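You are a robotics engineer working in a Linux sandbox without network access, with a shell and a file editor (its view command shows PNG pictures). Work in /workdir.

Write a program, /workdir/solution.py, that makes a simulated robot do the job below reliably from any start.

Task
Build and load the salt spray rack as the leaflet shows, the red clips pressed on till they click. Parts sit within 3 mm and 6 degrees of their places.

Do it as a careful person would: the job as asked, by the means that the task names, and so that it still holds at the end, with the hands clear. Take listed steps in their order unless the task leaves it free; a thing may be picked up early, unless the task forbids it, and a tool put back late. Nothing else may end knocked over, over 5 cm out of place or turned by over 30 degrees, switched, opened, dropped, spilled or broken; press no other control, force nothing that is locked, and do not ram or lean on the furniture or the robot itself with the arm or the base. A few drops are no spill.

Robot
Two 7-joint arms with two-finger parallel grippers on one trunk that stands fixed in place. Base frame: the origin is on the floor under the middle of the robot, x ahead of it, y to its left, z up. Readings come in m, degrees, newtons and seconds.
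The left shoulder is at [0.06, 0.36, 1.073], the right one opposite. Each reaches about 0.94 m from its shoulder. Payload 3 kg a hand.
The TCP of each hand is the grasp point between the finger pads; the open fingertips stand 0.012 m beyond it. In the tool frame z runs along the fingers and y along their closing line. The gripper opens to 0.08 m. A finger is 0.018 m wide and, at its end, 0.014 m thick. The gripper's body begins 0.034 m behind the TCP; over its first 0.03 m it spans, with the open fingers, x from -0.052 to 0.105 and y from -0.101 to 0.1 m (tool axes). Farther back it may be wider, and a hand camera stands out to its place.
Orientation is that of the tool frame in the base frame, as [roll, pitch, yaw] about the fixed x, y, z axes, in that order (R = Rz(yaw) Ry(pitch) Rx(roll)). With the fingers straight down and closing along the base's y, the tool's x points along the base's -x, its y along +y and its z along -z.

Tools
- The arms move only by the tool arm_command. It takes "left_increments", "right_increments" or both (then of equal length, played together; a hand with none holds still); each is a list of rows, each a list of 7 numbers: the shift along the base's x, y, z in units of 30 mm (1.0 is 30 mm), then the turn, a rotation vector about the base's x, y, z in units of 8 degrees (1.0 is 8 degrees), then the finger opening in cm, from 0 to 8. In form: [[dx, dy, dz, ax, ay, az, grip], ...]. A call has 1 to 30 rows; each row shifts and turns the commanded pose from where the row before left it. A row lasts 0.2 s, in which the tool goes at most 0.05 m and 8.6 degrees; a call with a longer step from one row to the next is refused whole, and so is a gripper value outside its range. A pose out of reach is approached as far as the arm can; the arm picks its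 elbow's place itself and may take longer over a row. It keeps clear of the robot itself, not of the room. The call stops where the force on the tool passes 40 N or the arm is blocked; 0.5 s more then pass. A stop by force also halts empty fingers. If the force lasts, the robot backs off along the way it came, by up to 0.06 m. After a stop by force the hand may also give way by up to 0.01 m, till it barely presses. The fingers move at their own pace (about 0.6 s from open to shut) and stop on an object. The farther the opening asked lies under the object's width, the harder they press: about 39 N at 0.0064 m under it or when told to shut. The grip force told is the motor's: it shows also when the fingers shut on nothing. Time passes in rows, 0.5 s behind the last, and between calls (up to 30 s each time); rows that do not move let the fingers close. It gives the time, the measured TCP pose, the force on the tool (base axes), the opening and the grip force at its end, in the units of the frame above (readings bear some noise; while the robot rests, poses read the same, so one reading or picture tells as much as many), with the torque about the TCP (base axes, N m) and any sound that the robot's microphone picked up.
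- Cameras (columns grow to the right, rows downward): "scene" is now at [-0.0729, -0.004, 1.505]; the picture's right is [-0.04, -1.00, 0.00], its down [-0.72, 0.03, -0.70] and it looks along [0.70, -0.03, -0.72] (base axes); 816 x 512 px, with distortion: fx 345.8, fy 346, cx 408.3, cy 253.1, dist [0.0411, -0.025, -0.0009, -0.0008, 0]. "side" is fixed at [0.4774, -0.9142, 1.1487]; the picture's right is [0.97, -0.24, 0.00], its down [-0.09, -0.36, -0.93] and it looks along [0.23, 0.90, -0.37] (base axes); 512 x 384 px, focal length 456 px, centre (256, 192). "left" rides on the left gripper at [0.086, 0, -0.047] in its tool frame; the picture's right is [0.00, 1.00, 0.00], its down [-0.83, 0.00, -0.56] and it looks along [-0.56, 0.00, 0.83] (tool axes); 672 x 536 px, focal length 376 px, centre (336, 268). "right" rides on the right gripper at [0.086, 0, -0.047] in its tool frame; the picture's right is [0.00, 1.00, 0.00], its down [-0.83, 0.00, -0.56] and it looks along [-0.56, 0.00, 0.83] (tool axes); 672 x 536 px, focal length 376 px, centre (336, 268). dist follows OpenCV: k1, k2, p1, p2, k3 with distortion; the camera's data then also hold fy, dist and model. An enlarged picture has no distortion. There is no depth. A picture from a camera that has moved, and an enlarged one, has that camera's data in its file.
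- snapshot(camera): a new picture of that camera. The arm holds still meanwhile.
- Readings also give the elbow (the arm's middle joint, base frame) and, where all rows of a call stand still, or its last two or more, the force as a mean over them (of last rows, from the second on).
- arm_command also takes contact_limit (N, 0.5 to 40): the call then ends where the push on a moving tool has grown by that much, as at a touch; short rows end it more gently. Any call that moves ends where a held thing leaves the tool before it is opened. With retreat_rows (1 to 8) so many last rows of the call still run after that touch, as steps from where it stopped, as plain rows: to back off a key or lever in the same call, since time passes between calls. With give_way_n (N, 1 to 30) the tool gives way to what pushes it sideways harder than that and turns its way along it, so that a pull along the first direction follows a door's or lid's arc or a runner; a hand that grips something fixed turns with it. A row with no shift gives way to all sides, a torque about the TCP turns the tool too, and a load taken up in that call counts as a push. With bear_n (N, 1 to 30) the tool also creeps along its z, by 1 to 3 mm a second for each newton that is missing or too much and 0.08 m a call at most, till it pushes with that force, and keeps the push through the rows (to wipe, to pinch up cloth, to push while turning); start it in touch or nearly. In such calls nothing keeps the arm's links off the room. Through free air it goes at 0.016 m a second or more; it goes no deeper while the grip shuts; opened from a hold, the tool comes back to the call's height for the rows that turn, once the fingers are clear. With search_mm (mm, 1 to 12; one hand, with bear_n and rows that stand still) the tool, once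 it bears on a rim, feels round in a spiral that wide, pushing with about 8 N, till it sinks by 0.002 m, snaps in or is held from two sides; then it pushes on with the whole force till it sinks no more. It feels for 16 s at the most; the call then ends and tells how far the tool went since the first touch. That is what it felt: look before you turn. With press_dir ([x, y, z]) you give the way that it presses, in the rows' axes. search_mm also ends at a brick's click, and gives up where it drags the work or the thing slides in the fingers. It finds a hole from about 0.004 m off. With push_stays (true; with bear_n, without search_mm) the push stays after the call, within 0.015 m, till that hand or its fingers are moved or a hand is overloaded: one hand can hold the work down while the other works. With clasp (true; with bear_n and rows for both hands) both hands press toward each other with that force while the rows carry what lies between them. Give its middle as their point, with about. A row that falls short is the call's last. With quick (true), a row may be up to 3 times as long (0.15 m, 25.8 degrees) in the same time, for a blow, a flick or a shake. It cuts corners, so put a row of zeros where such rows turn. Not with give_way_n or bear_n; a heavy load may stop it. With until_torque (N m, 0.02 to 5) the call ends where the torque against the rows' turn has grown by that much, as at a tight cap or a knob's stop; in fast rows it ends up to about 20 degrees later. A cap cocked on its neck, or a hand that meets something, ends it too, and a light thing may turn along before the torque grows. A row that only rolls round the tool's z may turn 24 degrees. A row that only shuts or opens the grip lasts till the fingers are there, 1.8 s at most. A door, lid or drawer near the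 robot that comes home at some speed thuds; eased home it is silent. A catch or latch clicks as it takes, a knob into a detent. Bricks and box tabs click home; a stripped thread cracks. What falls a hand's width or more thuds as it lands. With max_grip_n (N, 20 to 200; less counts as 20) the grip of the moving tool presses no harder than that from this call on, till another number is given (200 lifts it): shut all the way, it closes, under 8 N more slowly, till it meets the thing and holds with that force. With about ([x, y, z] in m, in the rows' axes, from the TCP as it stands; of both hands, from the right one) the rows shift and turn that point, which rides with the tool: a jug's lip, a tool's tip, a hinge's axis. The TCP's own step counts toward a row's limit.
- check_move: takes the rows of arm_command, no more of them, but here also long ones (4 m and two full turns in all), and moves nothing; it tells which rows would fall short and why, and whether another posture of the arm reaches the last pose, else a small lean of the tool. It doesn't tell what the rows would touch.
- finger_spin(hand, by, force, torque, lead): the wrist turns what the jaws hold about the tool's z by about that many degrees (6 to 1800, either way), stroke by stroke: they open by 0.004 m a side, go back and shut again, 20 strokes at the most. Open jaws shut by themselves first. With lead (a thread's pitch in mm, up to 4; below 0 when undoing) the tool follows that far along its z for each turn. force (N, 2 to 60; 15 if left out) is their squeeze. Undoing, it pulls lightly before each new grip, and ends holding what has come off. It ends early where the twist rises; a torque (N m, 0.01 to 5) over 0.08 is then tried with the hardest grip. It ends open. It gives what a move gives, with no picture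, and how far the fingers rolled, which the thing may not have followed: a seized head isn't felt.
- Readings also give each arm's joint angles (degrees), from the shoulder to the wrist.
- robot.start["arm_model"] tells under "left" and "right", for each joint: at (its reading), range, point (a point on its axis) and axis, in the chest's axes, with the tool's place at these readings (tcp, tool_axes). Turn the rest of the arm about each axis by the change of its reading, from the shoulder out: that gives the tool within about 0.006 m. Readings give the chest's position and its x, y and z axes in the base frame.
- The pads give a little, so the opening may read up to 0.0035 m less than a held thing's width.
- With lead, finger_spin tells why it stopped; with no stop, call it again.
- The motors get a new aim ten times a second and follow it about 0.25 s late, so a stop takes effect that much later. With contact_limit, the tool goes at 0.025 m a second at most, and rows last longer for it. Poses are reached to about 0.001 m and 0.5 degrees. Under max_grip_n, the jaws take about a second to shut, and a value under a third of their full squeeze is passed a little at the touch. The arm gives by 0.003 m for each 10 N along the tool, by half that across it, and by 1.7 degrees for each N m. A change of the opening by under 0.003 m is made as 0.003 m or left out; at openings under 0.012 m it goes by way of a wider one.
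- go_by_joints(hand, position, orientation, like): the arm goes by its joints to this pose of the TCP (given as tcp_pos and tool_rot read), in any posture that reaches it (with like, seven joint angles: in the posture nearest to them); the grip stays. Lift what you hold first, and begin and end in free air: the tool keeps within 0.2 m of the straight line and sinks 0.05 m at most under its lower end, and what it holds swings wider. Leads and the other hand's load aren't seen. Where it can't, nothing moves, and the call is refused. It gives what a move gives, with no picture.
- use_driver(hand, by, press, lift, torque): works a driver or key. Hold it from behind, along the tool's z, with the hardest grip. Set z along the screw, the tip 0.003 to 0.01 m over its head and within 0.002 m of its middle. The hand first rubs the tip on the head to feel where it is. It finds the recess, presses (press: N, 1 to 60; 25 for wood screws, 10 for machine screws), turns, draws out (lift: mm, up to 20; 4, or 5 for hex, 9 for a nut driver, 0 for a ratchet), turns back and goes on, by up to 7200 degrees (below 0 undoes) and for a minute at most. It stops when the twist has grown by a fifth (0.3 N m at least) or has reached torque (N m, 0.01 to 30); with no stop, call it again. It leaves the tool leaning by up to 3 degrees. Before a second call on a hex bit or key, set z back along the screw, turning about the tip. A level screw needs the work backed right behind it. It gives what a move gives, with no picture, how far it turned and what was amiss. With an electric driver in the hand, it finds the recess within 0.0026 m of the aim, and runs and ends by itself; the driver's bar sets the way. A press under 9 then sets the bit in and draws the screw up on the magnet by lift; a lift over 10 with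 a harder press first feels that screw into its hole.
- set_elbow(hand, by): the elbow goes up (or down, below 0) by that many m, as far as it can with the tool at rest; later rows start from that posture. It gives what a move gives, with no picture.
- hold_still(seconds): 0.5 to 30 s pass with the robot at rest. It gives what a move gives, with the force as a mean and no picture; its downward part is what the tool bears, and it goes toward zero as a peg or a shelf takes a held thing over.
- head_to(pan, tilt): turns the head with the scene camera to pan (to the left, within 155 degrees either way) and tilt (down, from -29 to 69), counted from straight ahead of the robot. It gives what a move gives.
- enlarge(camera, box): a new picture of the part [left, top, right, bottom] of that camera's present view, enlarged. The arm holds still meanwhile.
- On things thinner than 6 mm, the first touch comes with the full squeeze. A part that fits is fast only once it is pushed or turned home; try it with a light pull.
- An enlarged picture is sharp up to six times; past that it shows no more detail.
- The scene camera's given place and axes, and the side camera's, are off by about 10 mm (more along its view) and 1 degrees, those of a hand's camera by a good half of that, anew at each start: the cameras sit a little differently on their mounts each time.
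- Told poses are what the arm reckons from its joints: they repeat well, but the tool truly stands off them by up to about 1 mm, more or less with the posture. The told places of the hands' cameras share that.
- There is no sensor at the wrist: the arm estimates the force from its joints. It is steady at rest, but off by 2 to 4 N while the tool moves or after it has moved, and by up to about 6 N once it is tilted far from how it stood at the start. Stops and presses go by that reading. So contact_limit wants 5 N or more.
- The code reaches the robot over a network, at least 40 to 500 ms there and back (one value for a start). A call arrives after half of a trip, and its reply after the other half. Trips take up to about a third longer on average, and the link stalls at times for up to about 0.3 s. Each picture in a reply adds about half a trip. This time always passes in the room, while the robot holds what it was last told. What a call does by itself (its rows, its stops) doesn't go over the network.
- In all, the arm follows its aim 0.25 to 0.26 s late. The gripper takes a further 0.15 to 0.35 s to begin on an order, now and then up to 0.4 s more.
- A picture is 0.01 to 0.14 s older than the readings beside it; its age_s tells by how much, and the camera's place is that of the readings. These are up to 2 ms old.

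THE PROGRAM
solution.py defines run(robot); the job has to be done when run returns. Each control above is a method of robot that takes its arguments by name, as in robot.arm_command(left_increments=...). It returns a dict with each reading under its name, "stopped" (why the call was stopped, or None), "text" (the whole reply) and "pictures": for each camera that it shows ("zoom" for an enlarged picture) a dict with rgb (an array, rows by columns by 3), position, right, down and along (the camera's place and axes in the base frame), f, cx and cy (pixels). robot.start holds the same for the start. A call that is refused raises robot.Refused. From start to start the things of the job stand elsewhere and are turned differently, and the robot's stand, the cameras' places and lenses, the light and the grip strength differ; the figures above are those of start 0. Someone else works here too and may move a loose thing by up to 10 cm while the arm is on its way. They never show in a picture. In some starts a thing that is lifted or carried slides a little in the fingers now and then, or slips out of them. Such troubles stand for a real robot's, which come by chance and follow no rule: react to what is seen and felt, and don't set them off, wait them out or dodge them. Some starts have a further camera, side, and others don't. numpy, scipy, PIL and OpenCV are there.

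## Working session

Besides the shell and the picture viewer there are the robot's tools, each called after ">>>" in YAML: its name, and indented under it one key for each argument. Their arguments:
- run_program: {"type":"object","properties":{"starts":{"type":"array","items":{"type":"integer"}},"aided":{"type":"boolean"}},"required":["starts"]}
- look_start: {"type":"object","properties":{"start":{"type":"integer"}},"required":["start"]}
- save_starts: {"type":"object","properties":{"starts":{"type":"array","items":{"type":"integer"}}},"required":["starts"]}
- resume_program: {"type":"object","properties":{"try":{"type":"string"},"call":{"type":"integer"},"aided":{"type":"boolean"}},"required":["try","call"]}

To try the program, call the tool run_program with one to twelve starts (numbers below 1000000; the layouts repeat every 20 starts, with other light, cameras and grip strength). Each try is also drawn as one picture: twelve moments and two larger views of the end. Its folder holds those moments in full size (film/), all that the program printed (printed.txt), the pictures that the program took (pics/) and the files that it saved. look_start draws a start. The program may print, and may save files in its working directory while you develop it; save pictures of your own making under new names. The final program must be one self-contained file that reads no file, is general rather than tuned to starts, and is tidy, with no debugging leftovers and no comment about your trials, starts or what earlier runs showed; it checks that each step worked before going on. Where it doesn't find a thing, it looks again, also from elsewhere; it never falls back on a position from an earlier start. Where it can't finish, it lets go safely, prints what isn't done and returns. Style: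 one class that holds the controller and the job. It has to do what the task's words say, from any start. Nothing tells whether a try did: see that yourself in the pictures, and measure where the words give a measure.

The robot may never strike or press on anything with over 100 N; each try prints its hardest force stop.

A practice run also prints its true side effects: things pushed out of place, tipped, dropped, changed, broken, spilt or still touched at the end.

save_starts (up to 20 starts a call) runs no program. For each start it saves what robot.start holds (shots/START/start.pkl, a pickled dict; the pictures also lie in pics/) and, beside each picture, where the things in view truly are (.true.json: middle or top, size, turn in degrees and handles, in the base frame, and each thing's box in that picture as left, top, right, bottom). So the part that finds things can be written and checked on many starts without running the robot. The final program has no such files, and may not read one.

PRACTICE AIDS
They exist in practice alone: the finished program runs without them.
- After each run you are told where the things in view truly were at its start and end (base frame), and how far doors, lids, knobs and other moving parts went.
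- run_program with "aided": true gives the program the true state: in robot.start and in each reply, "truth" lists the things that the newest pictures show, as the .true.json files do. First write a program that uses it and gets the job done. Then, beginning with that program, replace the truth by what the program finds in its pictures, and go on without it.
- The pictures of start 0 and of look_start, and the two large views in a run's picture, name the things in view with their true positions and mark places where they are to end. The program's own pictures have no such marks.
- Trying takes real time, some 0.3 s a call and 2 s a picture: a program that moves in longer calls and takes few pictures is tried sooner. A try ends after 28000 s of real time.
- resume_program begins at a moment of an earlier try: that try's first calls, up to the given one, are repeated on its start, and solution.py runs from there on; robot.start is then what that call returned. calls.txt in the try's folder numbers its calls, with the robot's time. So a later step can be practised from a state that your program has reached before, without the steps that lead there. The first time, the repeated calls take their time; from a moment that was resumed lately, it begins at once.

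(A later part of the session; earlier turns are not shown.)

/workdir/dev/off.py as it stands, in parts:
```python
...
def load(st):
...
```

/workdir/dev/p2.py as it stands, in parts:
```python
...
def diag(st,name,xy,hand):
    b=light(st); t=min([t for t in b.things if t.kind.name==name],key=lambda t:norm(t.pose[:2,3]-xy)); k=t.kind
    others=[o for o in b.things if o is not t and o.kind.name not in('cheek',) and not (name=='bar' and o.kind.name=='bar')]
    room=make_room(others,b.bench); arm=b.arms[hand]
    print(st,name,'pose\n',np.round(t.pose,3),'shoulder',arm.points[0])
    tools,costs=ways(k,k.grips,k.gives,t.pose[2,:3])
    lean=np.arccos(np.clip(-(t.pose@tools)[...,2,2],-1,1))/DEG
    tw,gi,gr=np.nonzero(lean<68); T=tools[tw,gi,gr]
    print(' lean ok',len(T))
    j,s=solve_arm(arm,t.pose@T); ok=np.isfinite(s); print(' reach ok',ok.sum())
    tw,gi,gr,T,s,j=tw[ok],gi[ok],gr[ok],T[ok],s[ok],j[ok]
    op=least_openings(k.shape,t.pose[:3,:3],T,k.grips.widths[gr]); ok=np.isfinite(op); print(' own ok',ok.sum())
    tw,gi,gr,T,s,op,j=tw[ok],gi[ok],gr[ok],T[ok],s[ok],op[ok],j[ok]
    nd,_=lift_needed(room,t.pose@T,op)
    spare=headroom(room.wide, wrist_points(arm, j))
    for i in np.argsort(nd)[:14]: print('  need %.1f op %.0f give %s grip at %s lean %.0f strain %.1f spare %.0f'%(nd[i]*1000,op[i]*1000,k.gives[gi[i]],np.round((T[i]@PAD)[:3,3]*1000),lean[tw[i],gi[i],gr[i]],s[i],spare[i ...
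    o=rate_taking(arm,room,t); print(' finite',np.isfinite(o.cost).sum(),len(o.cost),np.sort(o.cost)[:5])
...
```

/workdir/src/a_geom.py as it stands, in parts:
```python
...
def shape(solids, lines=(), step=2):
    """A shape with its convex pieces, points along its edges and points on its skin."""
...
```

```bash
cd /workdir/dev && sed -i 's/np.argsort(nd)\[:14\]/np.argsort(nd)[:6]/' p2.py && OMP_NUM_THREADS=1 python - <<'E'
from p2 import *
diag(3,'black bolt',(0.84,-0.295),'right'); diag(8,'yellow bolt',(0.658,-0.167),'right'); diag(13,'black bolt',(0.786,-0.432),'right'); diag(14,'funnel',(0.887,-0.32),'right'); diag(1,'bar',(0.927,0.23),'left'); diag(14,'bar',(0.936,0.327),'left')
E
```

```text
3 black bolt pose
 [[ 0.556  0.051  0.83   0.84 ]
 [-0.831  0.018  0.556 -0.295]
 [ 0.014 -0.999  0.052  0.747]
 [ 0.     0.     0.     1.   ]] shoulder [ 0.0599 -0.3601  1.0729]
 lean ok 176
 reach ok 58
 own ok 58
  need 35.1 op 20 give [0 0] grip at [-0. -6. 29.] lean 13 strain 0.0 spare 69
  need 42.5 op 20 give [0 0] grip at [-0. -7. 29.] lean 23 strain 0.1 spare 49
  need 46.0 op 20 give [0 0] grip at [-1. -7. 29.] lean 25 strain 0.0 spare 35
  need 46.2 op 20 give [0 0] grip at [-1. -4. 29.] lean 11 strain 0.5 spare 76
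  need 47.0 op 20 give [0 0] grip at [-1. -6. 29.] lean 17 strain 0.0 spare 58
  need 50.0 op 20 give [0 0] grip at [ 1. -6. 29.] lean 16 strain 1.0 spare 77
 finite 0 0 []
8 yellow bolt pose
 [[-0.896  0.443 -0.038  0.658]
 [ 0.012  0.111  0.994 -0.167]
 [ 0.444  0.89  -0.104  0.756]
 [ 0.     0.     0.     1.   ]] shoulder [ 0.0601 -0.36    1.0729]
 lean ok 164
 reach ok 120
 own ok 120
  need 0.3 op 24 give [0 0] grip at [ 5.  5. 29.] lean 29 strain 0.4 spare 135
  need 3.0 op 24 give [0 0] grip at [ 4.  5. 29.] lean 21 strain 0.3 spare 111
  need 4.7 op 24 give [0 0] grip at [ 5.  5. 29.] lean 35 strain 0.7 spare 108
  need 5.6 op 24 give [0 0] grip at [ 3.  3. 29.] lean 15 strain 0.1 spare 101
  need 5.6 op 20 give [0 0] grip at [ 4.  6. 29.] lean 26 strain 0.2 spare 143
  need 7.2 op 24 give [0 0] grip at [ 5.  4. 29.] lean 28 strain 0.6 spare 98
 finite 3 3 [4.67219941 5.31055982 7.05263759]
13 black bolt pose
 [[ 1.     0.004 -0.003  0.786]
 [-0.003  0.062 -0.998 -0.432]
 [-0.003  0.998  0.062  0.746]
 [ 0.     0.     0.     1.   ]] shoulder [ 0.0602 -0.3599  1.073 ]
 lean ok 176
 reach ok 83
 own ok 83
  need 10.6 op 24 give [0 0] grip at [-3.  7. 29.] lean 32 strain 0.4 spare 83
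  need 11.9 op 24 give [0 0] grip at [-2.  7. 29.] lean 25 strain 0.2 spare 78
  need 15.1 op 20 give [0 0] grip at [-1.  7. 29.] lean 19 strain 0.1 spare 94
  need 15.2 op 24 give [0 0] grip at [-2.  6. 29.] lean 21 strain 0.1 spare 68
  need 16.2 op 20 give [0 0] grip at [-1.  6. 29.] lean 12 strain 0.0 spare 90
  need 16.4 op 24 give [0 0] grip at [-3.  8. 29.] lean 41 strain 0.5 spare 81
 finite 0 0 []
14 funnel pose
 [[-0.955 -0.163  0.249  0.885]
 [ 0.293 -0.354  0.888 -0.281]
 [-0.057  0.921  0.386  0.746]
 [ 0.     0.     0.     1.   ]] shoulder [ 0.06   -0.3599  1.073 ]
 lean ok 264
 reach ok 40
 own ok 12
  need 18.4 op 73 give [0 0] grip at [ 0.  0. 54.] lean 37 strain 0.4 spare 55
  need 18.4 op 73 give [0 0] grip at [ 0.  0. 54.] lean 37 strain 0.4 spare 55
  need 21.9 op 73 give [0 0] grip at [ 0.  0. 56.] lean 29 strain 0.2 spare 63
  need 21.9 op 73 give [0 0] grip at [ 0.  0. 56.] lean 29 strain 0.9 spare 63
  need 23.2 op 73 give [0 0] grip at [ 0.  0. 52.] lean 46 strain 0.8 spare 52
  need 24.0 op 73 give [0 0] grip at [-0.  0. 57.] lean 22 strain 0.6 spare 59
 finite 0 0 []
1 bar pose
 [[-0.946  0.32  -0.049  0.927]
 [-0.319 -0.948 -0.02   0.231]
 [-0.053 -0.003  0.999  0.74 ]
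 [ 0.     0.     0.     1.   ]] shoulder [0.06   0.3599 1.0731]
 lean ok 9702
 reach ok 548
 own ok 453
  need 3.2 op 58 give [  4 -45] grip at [  0. -94.  14.] lean 41 strain 2.1 spare 99
  need 3.2 op 58 give [  4 -45] grip at [ -0. -94.  14.] lean 31 strain 2.0 spare 109
  need 3.2 op 58 give [ -4 -45] grip at [  0. -94.  13.] lean 21 strain 3.2 spare 118
  need 3.2 op 58 give [  4 -45] grip at [ -0. -94.  13.] lean 21 strain 3.2 spare 118
  need 4.2 op 38 give [-8  0] grip at [ -0. -94.  14.] lean 32 strain 1.1 spare 127
  need 4.2 op 38 give [-8  0] grip at [  0. -94.  13.] lean 23 strain 1.2 spare 134
 finite 6 85 [19.56997616 19.85578505 19.90193406 20.54354293 28.70779541]
14 bar pose
 [[-0.964 -0.263 -0.047  0.936]
 [ 0.263 -0.965  0.015  0.327]
 [-0.049  0.002  0.999  0.74 ]
 [ 0.     0.     0.     1.   ]] shoulder [0.06   0.3601 1.073 ]
 lean ok 9702
 reach ok 309
 own ok 180
  need -0.2 op 70 give [ -4 -45] grip at [ 0. 45. 14.] lean 40 strain 2.5 spare 77
  need -0.1 op 70 give [ -4 -45] grip at [ 0. 25. 14.] lean 40 strain 3.2 spare 75
  need 0.8 op 70 give [ -4 -45] grip at [ 0. 68. 14.] lean 40 strain 2.0 spare 80
  need 1.2 op 70 give [  0 -45] grip at [ 0. 45. 14.] lean 40 strain 1.7 spare 72
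  need 1.2 op 70 give [  0 -45] grip at [ 0. 25. 14.] lean 40 strain 2.2 spare 70
  need 2.2 op 50 give [ -8 -45] grip at [ 0. 94. 14.] lean 50 strain 2.0 spare 74
 finite 15 79 [23.75199567 25.66530868 25.67948094 25.76187719 26.12163033]
```

```bash
cd /workdir && cat runs/003_start1/base_top.json; echo; cat runs/003_start1/base_topz.json; echo; cat runs/003_start1/leafz00.json; echo; cat runs/003_start1/leafA.json; echo; python - <<'E'
import pickle
for s in range(20):
    d=pickle.load(open(f'shots/{s}/start.pkl','rb'))
    print(s,[(k,p['rgb'].shape[:2],round(p['f']),round(p['cx']),'dist' in p) for k,p in d['pictures'].items() if k in('left','right')],end=' ')
print(); print([k for k in d if k!='pictures'])
E
head -c 1500 runs/005_start17/calls.txt; cat runs/005_start17/printed.txt | head -30 | cut -c1-400
```

```text
{"position": [0.6568, -0.0891, 1.0811], "right": [-0.0021, 1.0, -0.0024], "down": [0.6882, 0.0031, 0.7256], "along": [0.7256, -0.0002, -0.6882], "f": 376.1, "cx": 336.0, "cy": 268.0, "age_s": 0.049, "truth": [{"name": "rack cheek", "centre": [0.695, 0.272, 0.785], "size": [0.008, 0.09, 0.075], "yaw": -95.0, "tilt": 0, "foot_top_z": [0.748, 0.823]}, {"name": "hanger bar", "centre": [0.797, 0.178, 0.764], "size": [0.2, 0.026, 0.012], "yaw": -95.0, "tilt": 0, "foot_top_z": [0.758, 0.77]}, {"name": "rack cheek", "centre": [0.689, 0.207, 0.785], "size": [0.008, 0.09, 0.075], "yaw": -95.0, "tilt": 0, "foot_top_z": [0.748, 0.823]}, {"name": "hanger bar", "centre": [0.927, 0.231, 0.746], "size": [0.2, 0.026, 0.012], "yaw": 109.0, "tilt": 0, "foot_top_z": [0.74, 0.752]}, {"name": "zinc sample bolt", "centre": [0.919, -0.424, 0.766], "size": [0.018, 0.021, 0.052], "yaw": 91.0, "tilt": 0, "foot_top_z": [0.74, 0.792]}, {"name": "zinc sample bolt", "centre": [0.727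, -0.469, 0.774], "size": [0.018, 0.021, 0.052], "yaw": -15.0, "tilt": 0, "foot_top_z": [0.748, 0.801]}, {"name": "passivated sample bolt", "centre": [0.693, -0.244, 0.766], "size": [0.018, 0.021, 0.052], "yaw": 44.0, "tilt": 0, "foot_top_z": [0.74, 0.792]}, {"name": "passivated sample bolt", "centre": [0.715, -0.29, 0.774], "size": [0.018, 0.021, 0.052], "yaw": -90.0, "tilt": 0, "foot_top_z": [0.748, 0.8]}, {"name": "oxide sample bolt", "centre": [0.696, -0.365, 0.774], "size": [0.018, 0.021, 0.052], "yaw": 5.0, "tilt": 0, "foot_top_z": [0.748, 0.8]}, {"name": "oxide sample bolt", "centre": [0.827, -0.443, 0.774], "size": [0.018, 0.021, 0.052], "yaw": 20.0, "tilt": 0, "foot_top_z": [0.748, 0.8]}, {"name": "fog collector", "centre": [0.785, -0.29, 0.778], "size": [0.032, 0.032, 0.06], "yaw": -90.0, "tilt": 0, "foot_top_z": [0.748, 0.808]}, {"name": "fog funnel", "centre": [0.905, -0.347, 0.757], "size": [0.056, 0.056, 0.063], "yaw": -20.0, "tilt": 67, "foot_top_z": [0.713, 0.8]}, {"name": "reference panel", "centre": [0.785, -0.428, 0.783], "size": [0.05, 0.002, 0.07], "yaw": -90.0, "tilt": 0, "foot_top_z": [0.748, 0.818]}, {"name": "locking clip", "centre": [0.659, 0.337, 0.748], "size": [0.016, 0.086, 0.02], "yaw": -85.0, "tilt": 90, "foot_top_z": [0.74, 0.756]}, {"name": "locking clip", "centre": [0.629, 0.004, 0.748], "size": [0.016, 0.086, 0.02], "yaw": 132.0, "tilt": 90, "foot_top_z": [0.74, 0.756]}, {"name": "rack base", "centre": [0.79, -0.1, 0.757], "size": [0.23, 0.18, 0.035], "yaw": -90.0, "tilt": 0, "foot_top_z": [0.74, 0.775]}], "read": {}}
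{"position": [0.6568, -0.0888, 1.0821], "right": [-0.0021, 1.0, -0.0027], "down": [0.6871, 0.0034, 0.7266], "along": [0.7266, -0.0003, -0.6871], "f": 752.1, "cx": 336.0, "cy": 268.0, "age_s": 0.029, "truth": [{"name": "rack cheek", "centre": [0.695, 0.272, 0.785], "size": [0.008, 0.09, 0.075], "yaw": -95.0, "tilt": 0, "foot_top_z": [0.748, 0.823]}, {"name": "hanger bar", "centre": [0.797, 0.178, 0.764], "size": [0.2, 0.026, 0.012], "yaw": -95.0, "tilt": 0, "foot_top_z": [0.758, 0.77]}, {"name": "rack cheek", "centre": [0.689, 0.207, 0.785], "size": [0.008, 0.09, 0.075], "yaw": -95.0, "tilt": 0, "foot_top_z": [0.748, 0.823]}, {"name": "hanger bar", "centre": [0.927, 0.231, 0.746], "size": [0.2, 0.026, 0.012], "yaw": 109.0, "tilt": 0, "foot_top_z": [0.74, 0.752]}, {"name": "zinc sample bolt", "centre": [0.919, -0.424, 0.766], "size": [0.018, 0.021, 0.052], "yaw": 91.0, "tilt": 0, "foot_top_z": [0.74, 0.792]}, {"name": "zinc sample bolt", "centre": [0.727, -0.469, 0.774], "size": [0.018, 0.021, 0.052], "yaw": -15.0, "tilt": 0, "foot_top_z": [0.748, 0.801]}, {"name": "passivated sample bolt", "centre": [0.693, -0.244, 0.766], "size": [0.018, 0.021, 0.052], "yaw": 44.0, "tilt": 0, "foot_top_z": [0.74, 0.792]}, {"name": "passivated sample bolt", "centre": [0.715, -0.29, 0.774], "size": [0.018, 0.021, 0.052], "yaw": -90.0, "tilt": 0, "foot_top_z": [0.748, 0.8]}, {"name": "oxide sample bolt", "centre": [0.696, -0.365, 0.774], "size": [0.018, 0.021, 0.052], "yaw": 5.0, "tilt": 0, "foot_top_z": [0.748, 0.8]}, {"name": "oxide sample bolt", "centre": [0.827, -0.443, 0.774], "size": [0.018, 0.021, 0.052], "yaw": 20.0, "tilt": 0, "foot_top_z": [0.748, 0.8]}, {"name": "fog collector", "centre": [0.785, -0.29, 0.778], "size": [0.032, 0.032, 0.06], "yaw": -90.0, "tilt": 0, "foot_top_z":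 [0.748, 0.808]}, {"name": "fog funnel", "centre": [0.905, -0.347, 0.757], "size": [0.056, 0.056, 0.063], "yaw": -20.0, "tilt": 67, "foot_top_z": [0.713, 0.8]}, {"name": "reference panel", "centre": [0.785, -0.428, 0.783], "size": [0.05, 0.002, 0.07], "yaw": -90.0, "tilt": 0, "foot_top_z": [0.748, 0.818]}, {"name": "locking clip", "centre": [0.659, 0.337, 0.748], "size": [0.016, 0.086, 0.02], "yaw": -85.0, "tilt": 90, "foot_top_z": [0.74, 0.756]}, {"name": "locking clip", "centre": [0.629, 0.004, 0.748], "size": [0.016, 0.086, 0.02], "yaw": 132.0, "tilt": 90, "foot_top_z": [0.74, 0.756]}, {"name": "rack base", "centre": [0.79, -0.1, 0.757], "size": [0.23, 0.18, 0.035], "yaw": -90.0, "tilt": 0, "foot_top_z": [0.74, 0.775]}], "read": {}}
{"position": [0.6392, -0.0901, 1.0855], "right": [0.0039, 1.0, 0.0001], "down": [0.5135, -0.002, 0.8581], "along": [0.8581, -0.0033, -0.5135], "f": 1679.7, "cx": 831.8, "cy": 571.7, "age_s": 0.037, "truth": [{"name": "rack cheek", "centre": [0.695, 0.272, 0.785], "size": [0.008, 0.09, 0.075], "yaw": -95.0, "tilt": 0, "foot_top_z": [0.748, 0.823]}, {"name": "hanger bar", "centre": [0.797, 0.178, 0.764], "size": [0.2, 0.026, 0.012], "yaw": -95.0, "tilt": 0, "foot_top_z": [0.758, 0.77]}, {"name": "rack cheek", "centre": [0.689, 0.207, 0.785], "size": [0.008, 0.09, 0.075], "yaw": -95.0, "tilt": 0, "foot_top_z": [0.748, 0.823]}, {"name": "hanger bar", "centre": [0.927, 0.231, 0.746], "size": [0.2, 0.026, 0.012], "yaw": 109.0, "tilt": 0, "foot_top_z": [0.74, 0.752]}, {"name": "zinc sample bolt", "centre": [0.919, -0.424, 0.766], "size": [0.018, 0.021, 0.052], "yaw": 91.0, "tilt": 0, "foot_top_z": [0.74, 0.792]}, {"name": "zinc sample bolt", "centre": [0.727, -0.469, 0.774], "size": [0.018, 0.021, 0.052], "yaw": -15.0, "tilt": 0, "foot_top_z": [0.748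, 0.801]}, {"name": "passivated sample bolt", "centre": [0.693, -0.244, 0.766], "size": [0.018, 0.021, 0.052], "yaw": 44.0, "tilt": 0, "foot_top_z": [0.74, 0.792]}, {"name": "passivated sample bolt", "centre": [0.715, -0.29, 0.774], "size": [0.018, 0.021, 0.052], "yaw": -90.0, "tilt": 0, "foot_top_z": [0.748, 0.8]}, {"name": "oxide sample bolt", "centre": [0.696, -0.365, 0.774], "size": [0.018, 0.021, 0.052], "yaw": 5.0, "tilt": 0, "foot_top_z": [0.748, 0.8]}, {"name": "oxide sample bolt", "centre": [0.827, -0.443, 0.774], "size": [0.018, 0.021, 0.052], "yaw": 20.0, "tilt": 0, "foot_top_z": [0.748, 0.8]}, {"name": "fog collector", "centre": [0.785, -0.29, 0.778], "size": [0.032, 0.032, 0.06], "yaw": -90.0, "tilt": 0, "foot_top_z": [0.748, 0.808]}, {"name": "fog funnel", "centre": [0.905, -0.347, 0.757], "size": [0.056, 0.056, 0.063], "yaw": -20.0, "tilt": 67, "foot_top_z": [0.713, 0.8]}, {"name": "reference panel", "centre": [0.785, -0.428, 0.783], "size": [0.05, 0.002, 0.07], "yaw": -90.0, "tilt": 0, "foot_top_z": [0.748, 0.818]}, {"name": "locking clip", "centre": [0.659, 0.337, 0.748], "size": [0.016, 0.086, 0.02], "yaw": -85.0, "tilt": 90, "foot_top_z": [0.74, 0.756]}, {"name": "locking clip", "centre": [0.629, 0.004, 0.748], "size": [0.016, 0.086, 0.02], "yaw": 132.0, "tilt": 90, "foot_top_z": [0.74, 0.756]}, {"name": "rack base", "centre": [0.79, -0.1, 0.757], "size": [0.23, 0.18, 0.035], "yaw": -90.0, "tilt": 0, "foot_top_z": [0.74, 0.775]}], "read": {}}
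{"position": [0.6391, -0.0906, 1.0852], "right": [0.0038, 1.0, 0.0011], "down": [0.515, -0.0029, 0.8571], "along": [0.8571, -0.0027, -0.515], "f": 376.1, "cx": 336.0, "cy": 268.0, "age_s": 0.033, "truth": [{"name": "rack cheek", "centre": [0.695, 0.272, 0.785], "size": [0.008, 0.09, 0.075], "yaw": -95.0, "tilt": 0, "foot_top_z": [0.748, 0.823]}, {"name": "hanger bar", "centre": [0.797, 0.178, 0.764], "size": [0.2, 0.026, 0.012], "yaw": -95.0, "tilt": 0, "foot_top_z": [0.758, 0.77]}, {"name": "rack cheek", "centre": [0.689, 0.207, 0.785], "size": [0.008, 0.09, 0.075], "yaw": -95.0, "tilt": 0, "foot_top_z": [0.748, 0.823]}, {"name": "hanger bar", "centre": [0.927, 0.231, 0.746], "size": [0.2, 0.026, 0.012], "yaw": 109.0, "tilt": 0, "foot_top_z": [0.74, 0.752]}, {"name": "zinc sample bolt", "centre": [0.919, -0.424, 0.766], "size": [0.018, 0.021, 0.052], "yaw": 91.0, "tilt": 0, "foot_top_z": [0.74, 0.792]}, {"name": "zinc sample bolt", "centre": [0.727, -0.469, 0.774], "size": [0.018, 0.021, 0.052], "yaw": -15.0, "tilt": 0, "foot_top_z": [0.748, 0.801]}, {"name": "passivated sample bolt", "centre": [0.693, -0.244, 0.766], "size": [0.018, 0.021, 0.052], "yaw": 44.0, "tilt": 0, "foot_top_z": [0.74, 0.792]}, {"name": "passivated sample bolt", "centre": [0.715, -0.29, 0.774], "size": [0.018, 0.021, 0.052], "yaw": -90.0, "tilt": 0, "foot_top_z": [0.748, 0.8]}, {"name": "oxide sample bolt", "centre": [0.696, -0.365, 0.774], "size": [0.018, 0.021, 0.052], "yaw": 5.0, "tilt": 0, "foot_top_z": [0.748, 0.8]}, {"name": "oxide sample bolt", "centre": [0.827, -0.443, 0.774], "size": [0.018, 0.021, 0.052], "yaw": 20.0, "tilt": 0, "foot_top_z": [0.748, 0.8]}, {"name": "fog collector", "centre": [0.785, -0.29, 0.778], "size": [0.032, 0.032, 0.06], "yaw": -90.0, "tilt": 0, "foot_top_z": [0.748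, 0.808]}, {"name": "fog funnel", "centre": [0.905, -0.347, 0.757], "size": [0.056, 0.056, 0.063], "yaw": -20.0, "tilt": 67, "foot_top_z": [0.713, 0.8]}, {"name": "reference panel", "centre": [0.785, -0.428, 0.783], "size": [0.05, 0.002, 0.07], "yaw": -90.0, "tilt": 0, "foot_top_z": [0.748, 0.818]}, {"name": "locking clip", "centre": [0.659, 0.337, 0.748], "size": [0.016, 0.086, 0.02], "yaw": -85.0, "tilt": 90, "foot_top_z": [0.74, 0.756]}, {"name": "locking clip", "centre": [0.629, 0.004, 0.748], "size": [0.016, 0.086, 0.02], "yaw": 132.0, "tilt": 90, "foot_top_z": [0.74, 0.756]}, {"name": "rack base", "centre": [0.79, -0.1, 0.757], "size": [0.23, 0.18, 0.035], "yaw": -90.0, "tilt": 0, "foot_top_z": [0.74, 0.775]}], "read": {}}
0 [('right', (536, 672), 376, 336, False), ('left', (536, 672), 376, 336, False)] 1 [('right', (536, 672), 376, 336, False), ('left', (536, 672), 376, 336, False)] 2 [('right', (536, 672), 376, 336, False), ('left', (536, 672), 376, 336, False)] 3 [('right', (536, 672), 376, 336, False), ('left', (536, 672), 376, 336, False)] 4 [('right', (536, 672), 376, 336, False), ('left', (536, 672), 376, 336, False)] 5 [('right', (536, 672), 376, 336, False), ('left', (536, 672), 376, 336, False)] 6 [('right', (536, 672), 376, 336, False), ('left', (536, 672), 376, 336, False)] 7 [('right', (536, 672), 376, 336, False), ('left', (536, 672), 376, 336, False)] 8 [('right', (536, 672), 376, 336, False), ('left', (536, 672), 376, 336, False)] 9 [('right', (536, 672), 376, 336, False), ('left', (536, 672), 376, 336, False)] 10 [('right', (536, 672), 376, 336, False), ('left', (536, 672), 376, 336, False)] 11 [('right', (536, 672), 376, 336, False), ('left', (536, 672), 376, 336, False)] 12 [('right', (536, 672), 376, 336, False), ('left', (536, 672), 376, 336, False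)] 13 [('right', (536, 672), 376, 336, False), ('left', (536, 672), 376, 336, False)] 14 [('right', (536, 672), 376, 336, False), ('left', (536, 672), 376, 336, False)] 15 [('right', (536, 672), 376, 336, False), ('left', (536, 672), 376, 336, False)] 16 [('right', (536, 672), 376, 336, False), ('left', (536, 672), 376, 336, False)] 17 [('right', (536, 672), 376, 336, False), ('left', (536, 672), 376, 336, False)] 18 [('right', (536, 672), 376, 336, False), ('left', (536, 672), 376, 336, False)] 19 [('right', (536, 672), 376, 336, False), ('left', (536, 672), 376, 336, False)] 
['stopped', 'text', 'time', 'left_tcp_pos', 'left_tool_rot', 'left_wrist_force', 'left_torque', 'left_opening', 'left_grasp_force', 'left_joint angles', 'left_elbow', 'right_tcp_pos', 'right_tool_rot', 'right_wrist_force', 'right_torque', 'right_opening', 'right_grasp_force', 'right_joint angles', 'right_elbow', 'chest position', 'chest axes', 'head pan, tilt', 'arm_model']
1 3.3 s arm_command
2 5.2 s arm_command
3 6.3 s arm_command
4 7.5 s arm_command
5 8.7 s arm_command
6 10.0 s arm_command
7 11.1 s arm_command
8 12.3 s arm_command
9 13.6 s arm_command
10 14.8 s arm_command
11 15.9 s arm_command
12 17.1 s arm_command
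13 18.2 s arm_command
14 19.4 s arm_command
15 20.5 s arm_command
16 21.6 s arm_command
17 22.8 s arm_command
18 24.0 s arm_command
19 25.2 s arm_command
20 26.4 s arm_command
21 27.6 s arm_command
22 29.4 s arm_command
23 31.1 s arm_command
24 34.0 s arm_command
25 35.2 s arm_command
26 37.2 s arm_command
27 38.7 s arm_command
28 40.3 s arm_command
29 41.9 s arm_command
30 43.7 s arm_command
31 44.1 s enlarge
32 44.8 s enlarge
33 45.4 s enlarge
34 46.5 s enlarge
35 51.3 s go_by_joints
[0.7004, 0.1006, 0.9211] [-179.9, -10.1, -179.8]
[0, 0, 0, 0, 0, 0, 8] 1 {} -> [ 0.  -1.4 -1.4] [ 0.1   0.   -0.02] [2.2, -0.4, 0.8] 0.08 5.2 None
[0, 0, 0, 0, 0, 0, 8] 1 {} -> [0.1 0.  0.1] [-0.1  -0.    0.02] [2.2, -0.4, 0.8] 0.08 6.3 None
[0.3, 0, 0, 0, 0, 0, 8] 1 {} -> [-0.1  0.   0. ] [ 0.1   0.   -0.02] [2.2, -0.5, 0.7] 0.08 7.5 None
[0.3, 0, 0, 0, 0, 0, 8] 1 {} -> [0. 0. 0.] [0. 0. 0.] [2.2, -0.5, 0.8] 0.08 8.7 None
[-0.3, 0, 0, 0, 0, 0, 8] 1 {} -> [0. 0. 0.] [0. 0. 0.] [2.2, -0.5, 0.8] 0.08 10.0 None
[0, 0.5, 0, 0, 0, 0, 8] 1 {} -> [-0.1  1.2  0. ] [-0.1  -0.    0.02] [2.5, -0.5, 0.7] 0.08 11.1 None
[0, -0.5, 0, 0, 0, 0, 8] 1 {} -> [ 0.2 -1.1 -0.1] [ 0.1   0.   -0.02] [2.3, -0.3, 0.8] 0.08 12.3 None
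[1, 0, 0, 0, 0, 0, 8] 1 {} -> [1.  0.3 0.1] [0. 0. 0.] [2.1, -0.1, 1.0] 0.08 13.6 None
[-1, 0, 0, 0, 0, 0, 8] 1 {} -> [-0.9 -0.2  0.1] [-0.1  -0.    0.02] [2.1, -0.2, 0.8] 0.08 14.8 None
[0, 1, 0, 0, 0, 0, 8] 1 {} -> [-0.3  1.2 -0.2] [0. 0. 0.] [2.1, -0.2, 0.7] 0.08 15.9 None
[0, -1, 0, 0, 0, 0, 8] 1 {} -> [ 0.  -1.1  0.2] [ 0.1   0.   -0.02] [2.2, 0.0, 0.7] 0.08 17.1 None
[0, 3, 0, 0, 0, 0, 8] 1 {} -> [0.4 3.5 0.3] [-0.1  -0.    0.02] [2.1, -0.4, 1.1] 0.08 18.2 None
[0, -3, 0, 0, 0, 0, 8] 1 {} -> [-0.4 -3.7 -0.1] [ 0.1   0.   -0.02] [2.2, 0.3, 0.8] 0.08 19.4 None
[0, 0, 0, 0, 0, 0.5, 8] 1 {} -> [0.1 0.1 0.1] [0. 0. 0.] [2.3, 0.2, 0.8] 0.08 20.5 None
[0, 0, 0, 0, 0, -0.5, 8] 1 {} -> [0. 0. 0.] [0. 0. 0.] [2.3, 0.1, 0.7] 0.08 21.6 None
[0, 0, 0, 0.5, 0, 0, 8] 1 {} -> [-0.1 -0.1  0.1] [0.49 0.1  0.01] [2.5, 0.2, 1.0] 0.08 22.8 None
[0, 0, 0, 0, 0.5, 0, 8] 1 {} -> [ 0.1  0.  -0.2] [0. 0. 0.] [2.4, 0.2, 1.0] 0.08 24.0 None
[0, 0, -20, 0, 0, 0, 8] 1 {} -> [ -0.2   0.8 -19. ] [-0.   0.1 -0. ] [2.8, 0.2, 0.7] 0.08 25.2 None
[0, 0, 20, 0, 0, 0, 8] 1 {} -> [ 0.2 -0.3 18.4] [-0.   0.1  0. ] [3.1, -1.3, -0.3] 0.08 26.4 None
[0, 0, 0, 0, 0, 0, 8] 1 {} -> [-0.3 -0.1  0.6] [0. 0. 0.] [3.0, -1.2, 0.2] 0.08 27.6 None
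[0, 0, -5, 0, 0, 0, 8] 4 {'contact_limit': 6} -> [  0.2  -0.1 -19.6] [-0.   0.1 -0. ] [2.1, -0.7, 0.0] 0.08 29.4 None
[0, 0, 5, 0, 0, 0, 8] 4 {} -> [-0.1  0.1 20.1] [ 0.  -0.1  0. ] [2.0, -1.1, -1.1] 0.08 31.1 None
[0, 0, -2, 0, 0, 0, 8] 10 {'contact_limit': 6} -> [ -0.2  -0.1 -20.4] [-0.   0.1 -0. ] [2.0, -0.4, 0.2] 0.08 34.0 None
[0, 0, 20, 0, 0, 0, 8] 1 {} -> [ 0.1  0.3 19.3] [0. 0. 0.] [1.7, 0.9, -1.2] 0.08 35.2 None
[0, 0, 0, 0, 0, 0, 3] 1 {} -> [ 0.  -0.1  0.5] [ 0.  -0.1  0. ] [1.9, 0.6, -0.8] 0.03 37.2 None
[0, 0, 0, 0, 0, 0, 0] 1 {} -> [0. 0. 0.] [0. 0. 0.] [1.9, 0.6, -0.7] 0.0 38.7 None
time: 38.7
left_tcp_pos: [0.7001, 0.0998, 0.92]
left_tool_rot: [179.5, -10.4, -179.7]
```

```bash
cd /workdir && cat dev/t17.py; df -h /workdir | tail -1; du -sh runs; sed -n 30,60p runs/005_start17/printed.txt | cut -c1-600; python -c "import scipy,sys;print(scipy.__version__,sys.version)"
```

```text
from off import *
D=[]; R=[]; PV=[]
for st in map(int,sys.argv[1:]):
    b,views=load(st); s='%2d'%st; pv=[]
    for k,h in enumerate(HANDS):
        vs=views[8*k:8*k+4]; res=[]
        for z in (0,-12,12):
            base=Record(shape=BASE,pose=b.base.pose); b.cameras[h].pose=at_mm(0,0,z)
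            for v in vs: v.sway.pose=np.eye(4); v.camera=v.told@v.lens.pose
            adjust(vs,[base],(12,8,5,3,2,1.3)); res.append((support(vs,BASE,base.pose),base,b.cameras[h].pose))
        _,base,m0=max(res,key=lambda r:r[0]); b.cameras[h].pose=m0
        pv.append(pad_view(vs)); m1=b.cameras[h].pose
        adjust(vs,[base],(4,3,2,1.3,1),pv[-1:])
        m2=b.cameras[h].pose; D.append(between(np.eye(4),m2)/np.repeat([MM,DEG],3))
        s+=' | %s %s shift %s base %s sup %.2f pad %.2f'%(h[0],np.round([r[0] for r in res],2),(between(m0,m1)[:3]*1000).round(1),np.round((base.pose[:3,3]-np.round(base.pose[:3,3],2))*1000,1),support(vs,BASE,base.pose),support(pv[-1:],OPEN_PADS,np.eye(4)))
        se=seen_edges(pv[-1],OPEN_PADS,np.eye(4))
        if len(se.at)==len(OPEN_PADS.edges.at):
            o,tr=find_edges(pv[-1],se,1.5*MM); k=np.abs(o).argmin(1); R.append(o[np.arange(len(o)),k]/se.scale*1000*np.sign(se.normal@[0.01,1]))
    print(s,flush=True); PV+=pv
print(np.mean(D,0).round(2),np.std(D,0).round(2))
if R:
  R=np.median(R,0); i=0
  for ends in PAD_LINES:
    n=max(1,round(norm(np.subtract(*ends)))); print(ends,np.median(R[i:i+n]).round(2),np.median(R[i+n:i+2*n]).round(2)); i+=2*n
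/dev/vda        252G  2.4G   79G   3% /
786M	runs
left_tool_rot: [179.5, -10.4, -179.7]
left_wrist_force: [1.9, 0.6, -0.7]
left_mean force: [1.91, 0.63, -0.72]
left_torque: [-0.04, 0.34, -0.01]
left_opening: 0.0
left_grasp_force: 24.7
left_joint angles: [17.1, 40.3, 5.6, 80.2, -0.3, 69.6, 22.1]
left_elbow: [0.313, 0.274, 1.2612]
right_tcp_pos: [0.6469, -0.2214, 1.0621]
right_tool_rot: [179.9, -0.1, -180.0]
right_wrist_force: [0.6, -1.3, -2.4]
right_mean force: [0.67, -1.35, -2.48]
right_torque: [0.06, 0.05, -0.03]
right_opening: 0.08
right_grasp_force: 0.0
right_joint angles: [8.7, 10.0, 4.8, 107.1, -0.8, 63.1, 13.8]
right_elbow: [0.193, -0.333, 1.37]
left joints allow a turn about the tool's z of: [250.0, -110.0]
chest position: [-0.0, 0.0001, 1.073]
chest axes: [[1.0, 0.0, 0.0], [0.0, 1.0, 0.0], [0.0, 0.0, 1.0]]
head pan, tilt: [10.6, 45.5]
[0, 0, 0, 0, 0, 0, 1.3] 1 {} -> [0. 0. 0.] [0. 0. 0.] [1.9, 0.7, -0.7] 0.013 40.3 None
[0, 0, 0, 0, 0, 0, 1.0] 1 {} -> [0. 0. 0.] [0. 0. 0.] [1.9, 0.7, -0.6] 0.01 41.9 None
[0, 0, 0, 0, 0, 0, 8] 1 {} -> [0. 0. 0.] [0. 0. 0.] [1.9, 0.7, -0.7] 0.08 43.7 None
28.58096981048584
[0, 0, 672, 536] (536, 672, 3) 376.1 336.0 268.0 1.00 times; it has an f, cx and cy of its own 0.75840163230896
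[100, 100, 300, 500] (536, 672, 3) 503.9 450.2 225.1 1.34 times; it has an f, cx and cy of its own 0.836467981338501
[300, 300, 340, 340] (536, 672, 3) 5039.2 550.4 -428.8 13.40 times; it has an f, cx and cy of its own 0.7527925968170166
[-20, 300, 200, 600] refused -20 is not a number from 0 to 672
[100.5, 100.5, 300.2, 200.7] (536, 672, 3) 1265.5 792.5 663.1 3.36 times; it has an f, cx and cy of its own 1.0351030826568604
time: 51.3
1.16.1 3.13.15 (main, Aug  5 2026, 12:25:43) [GCC 15.3.0]
```

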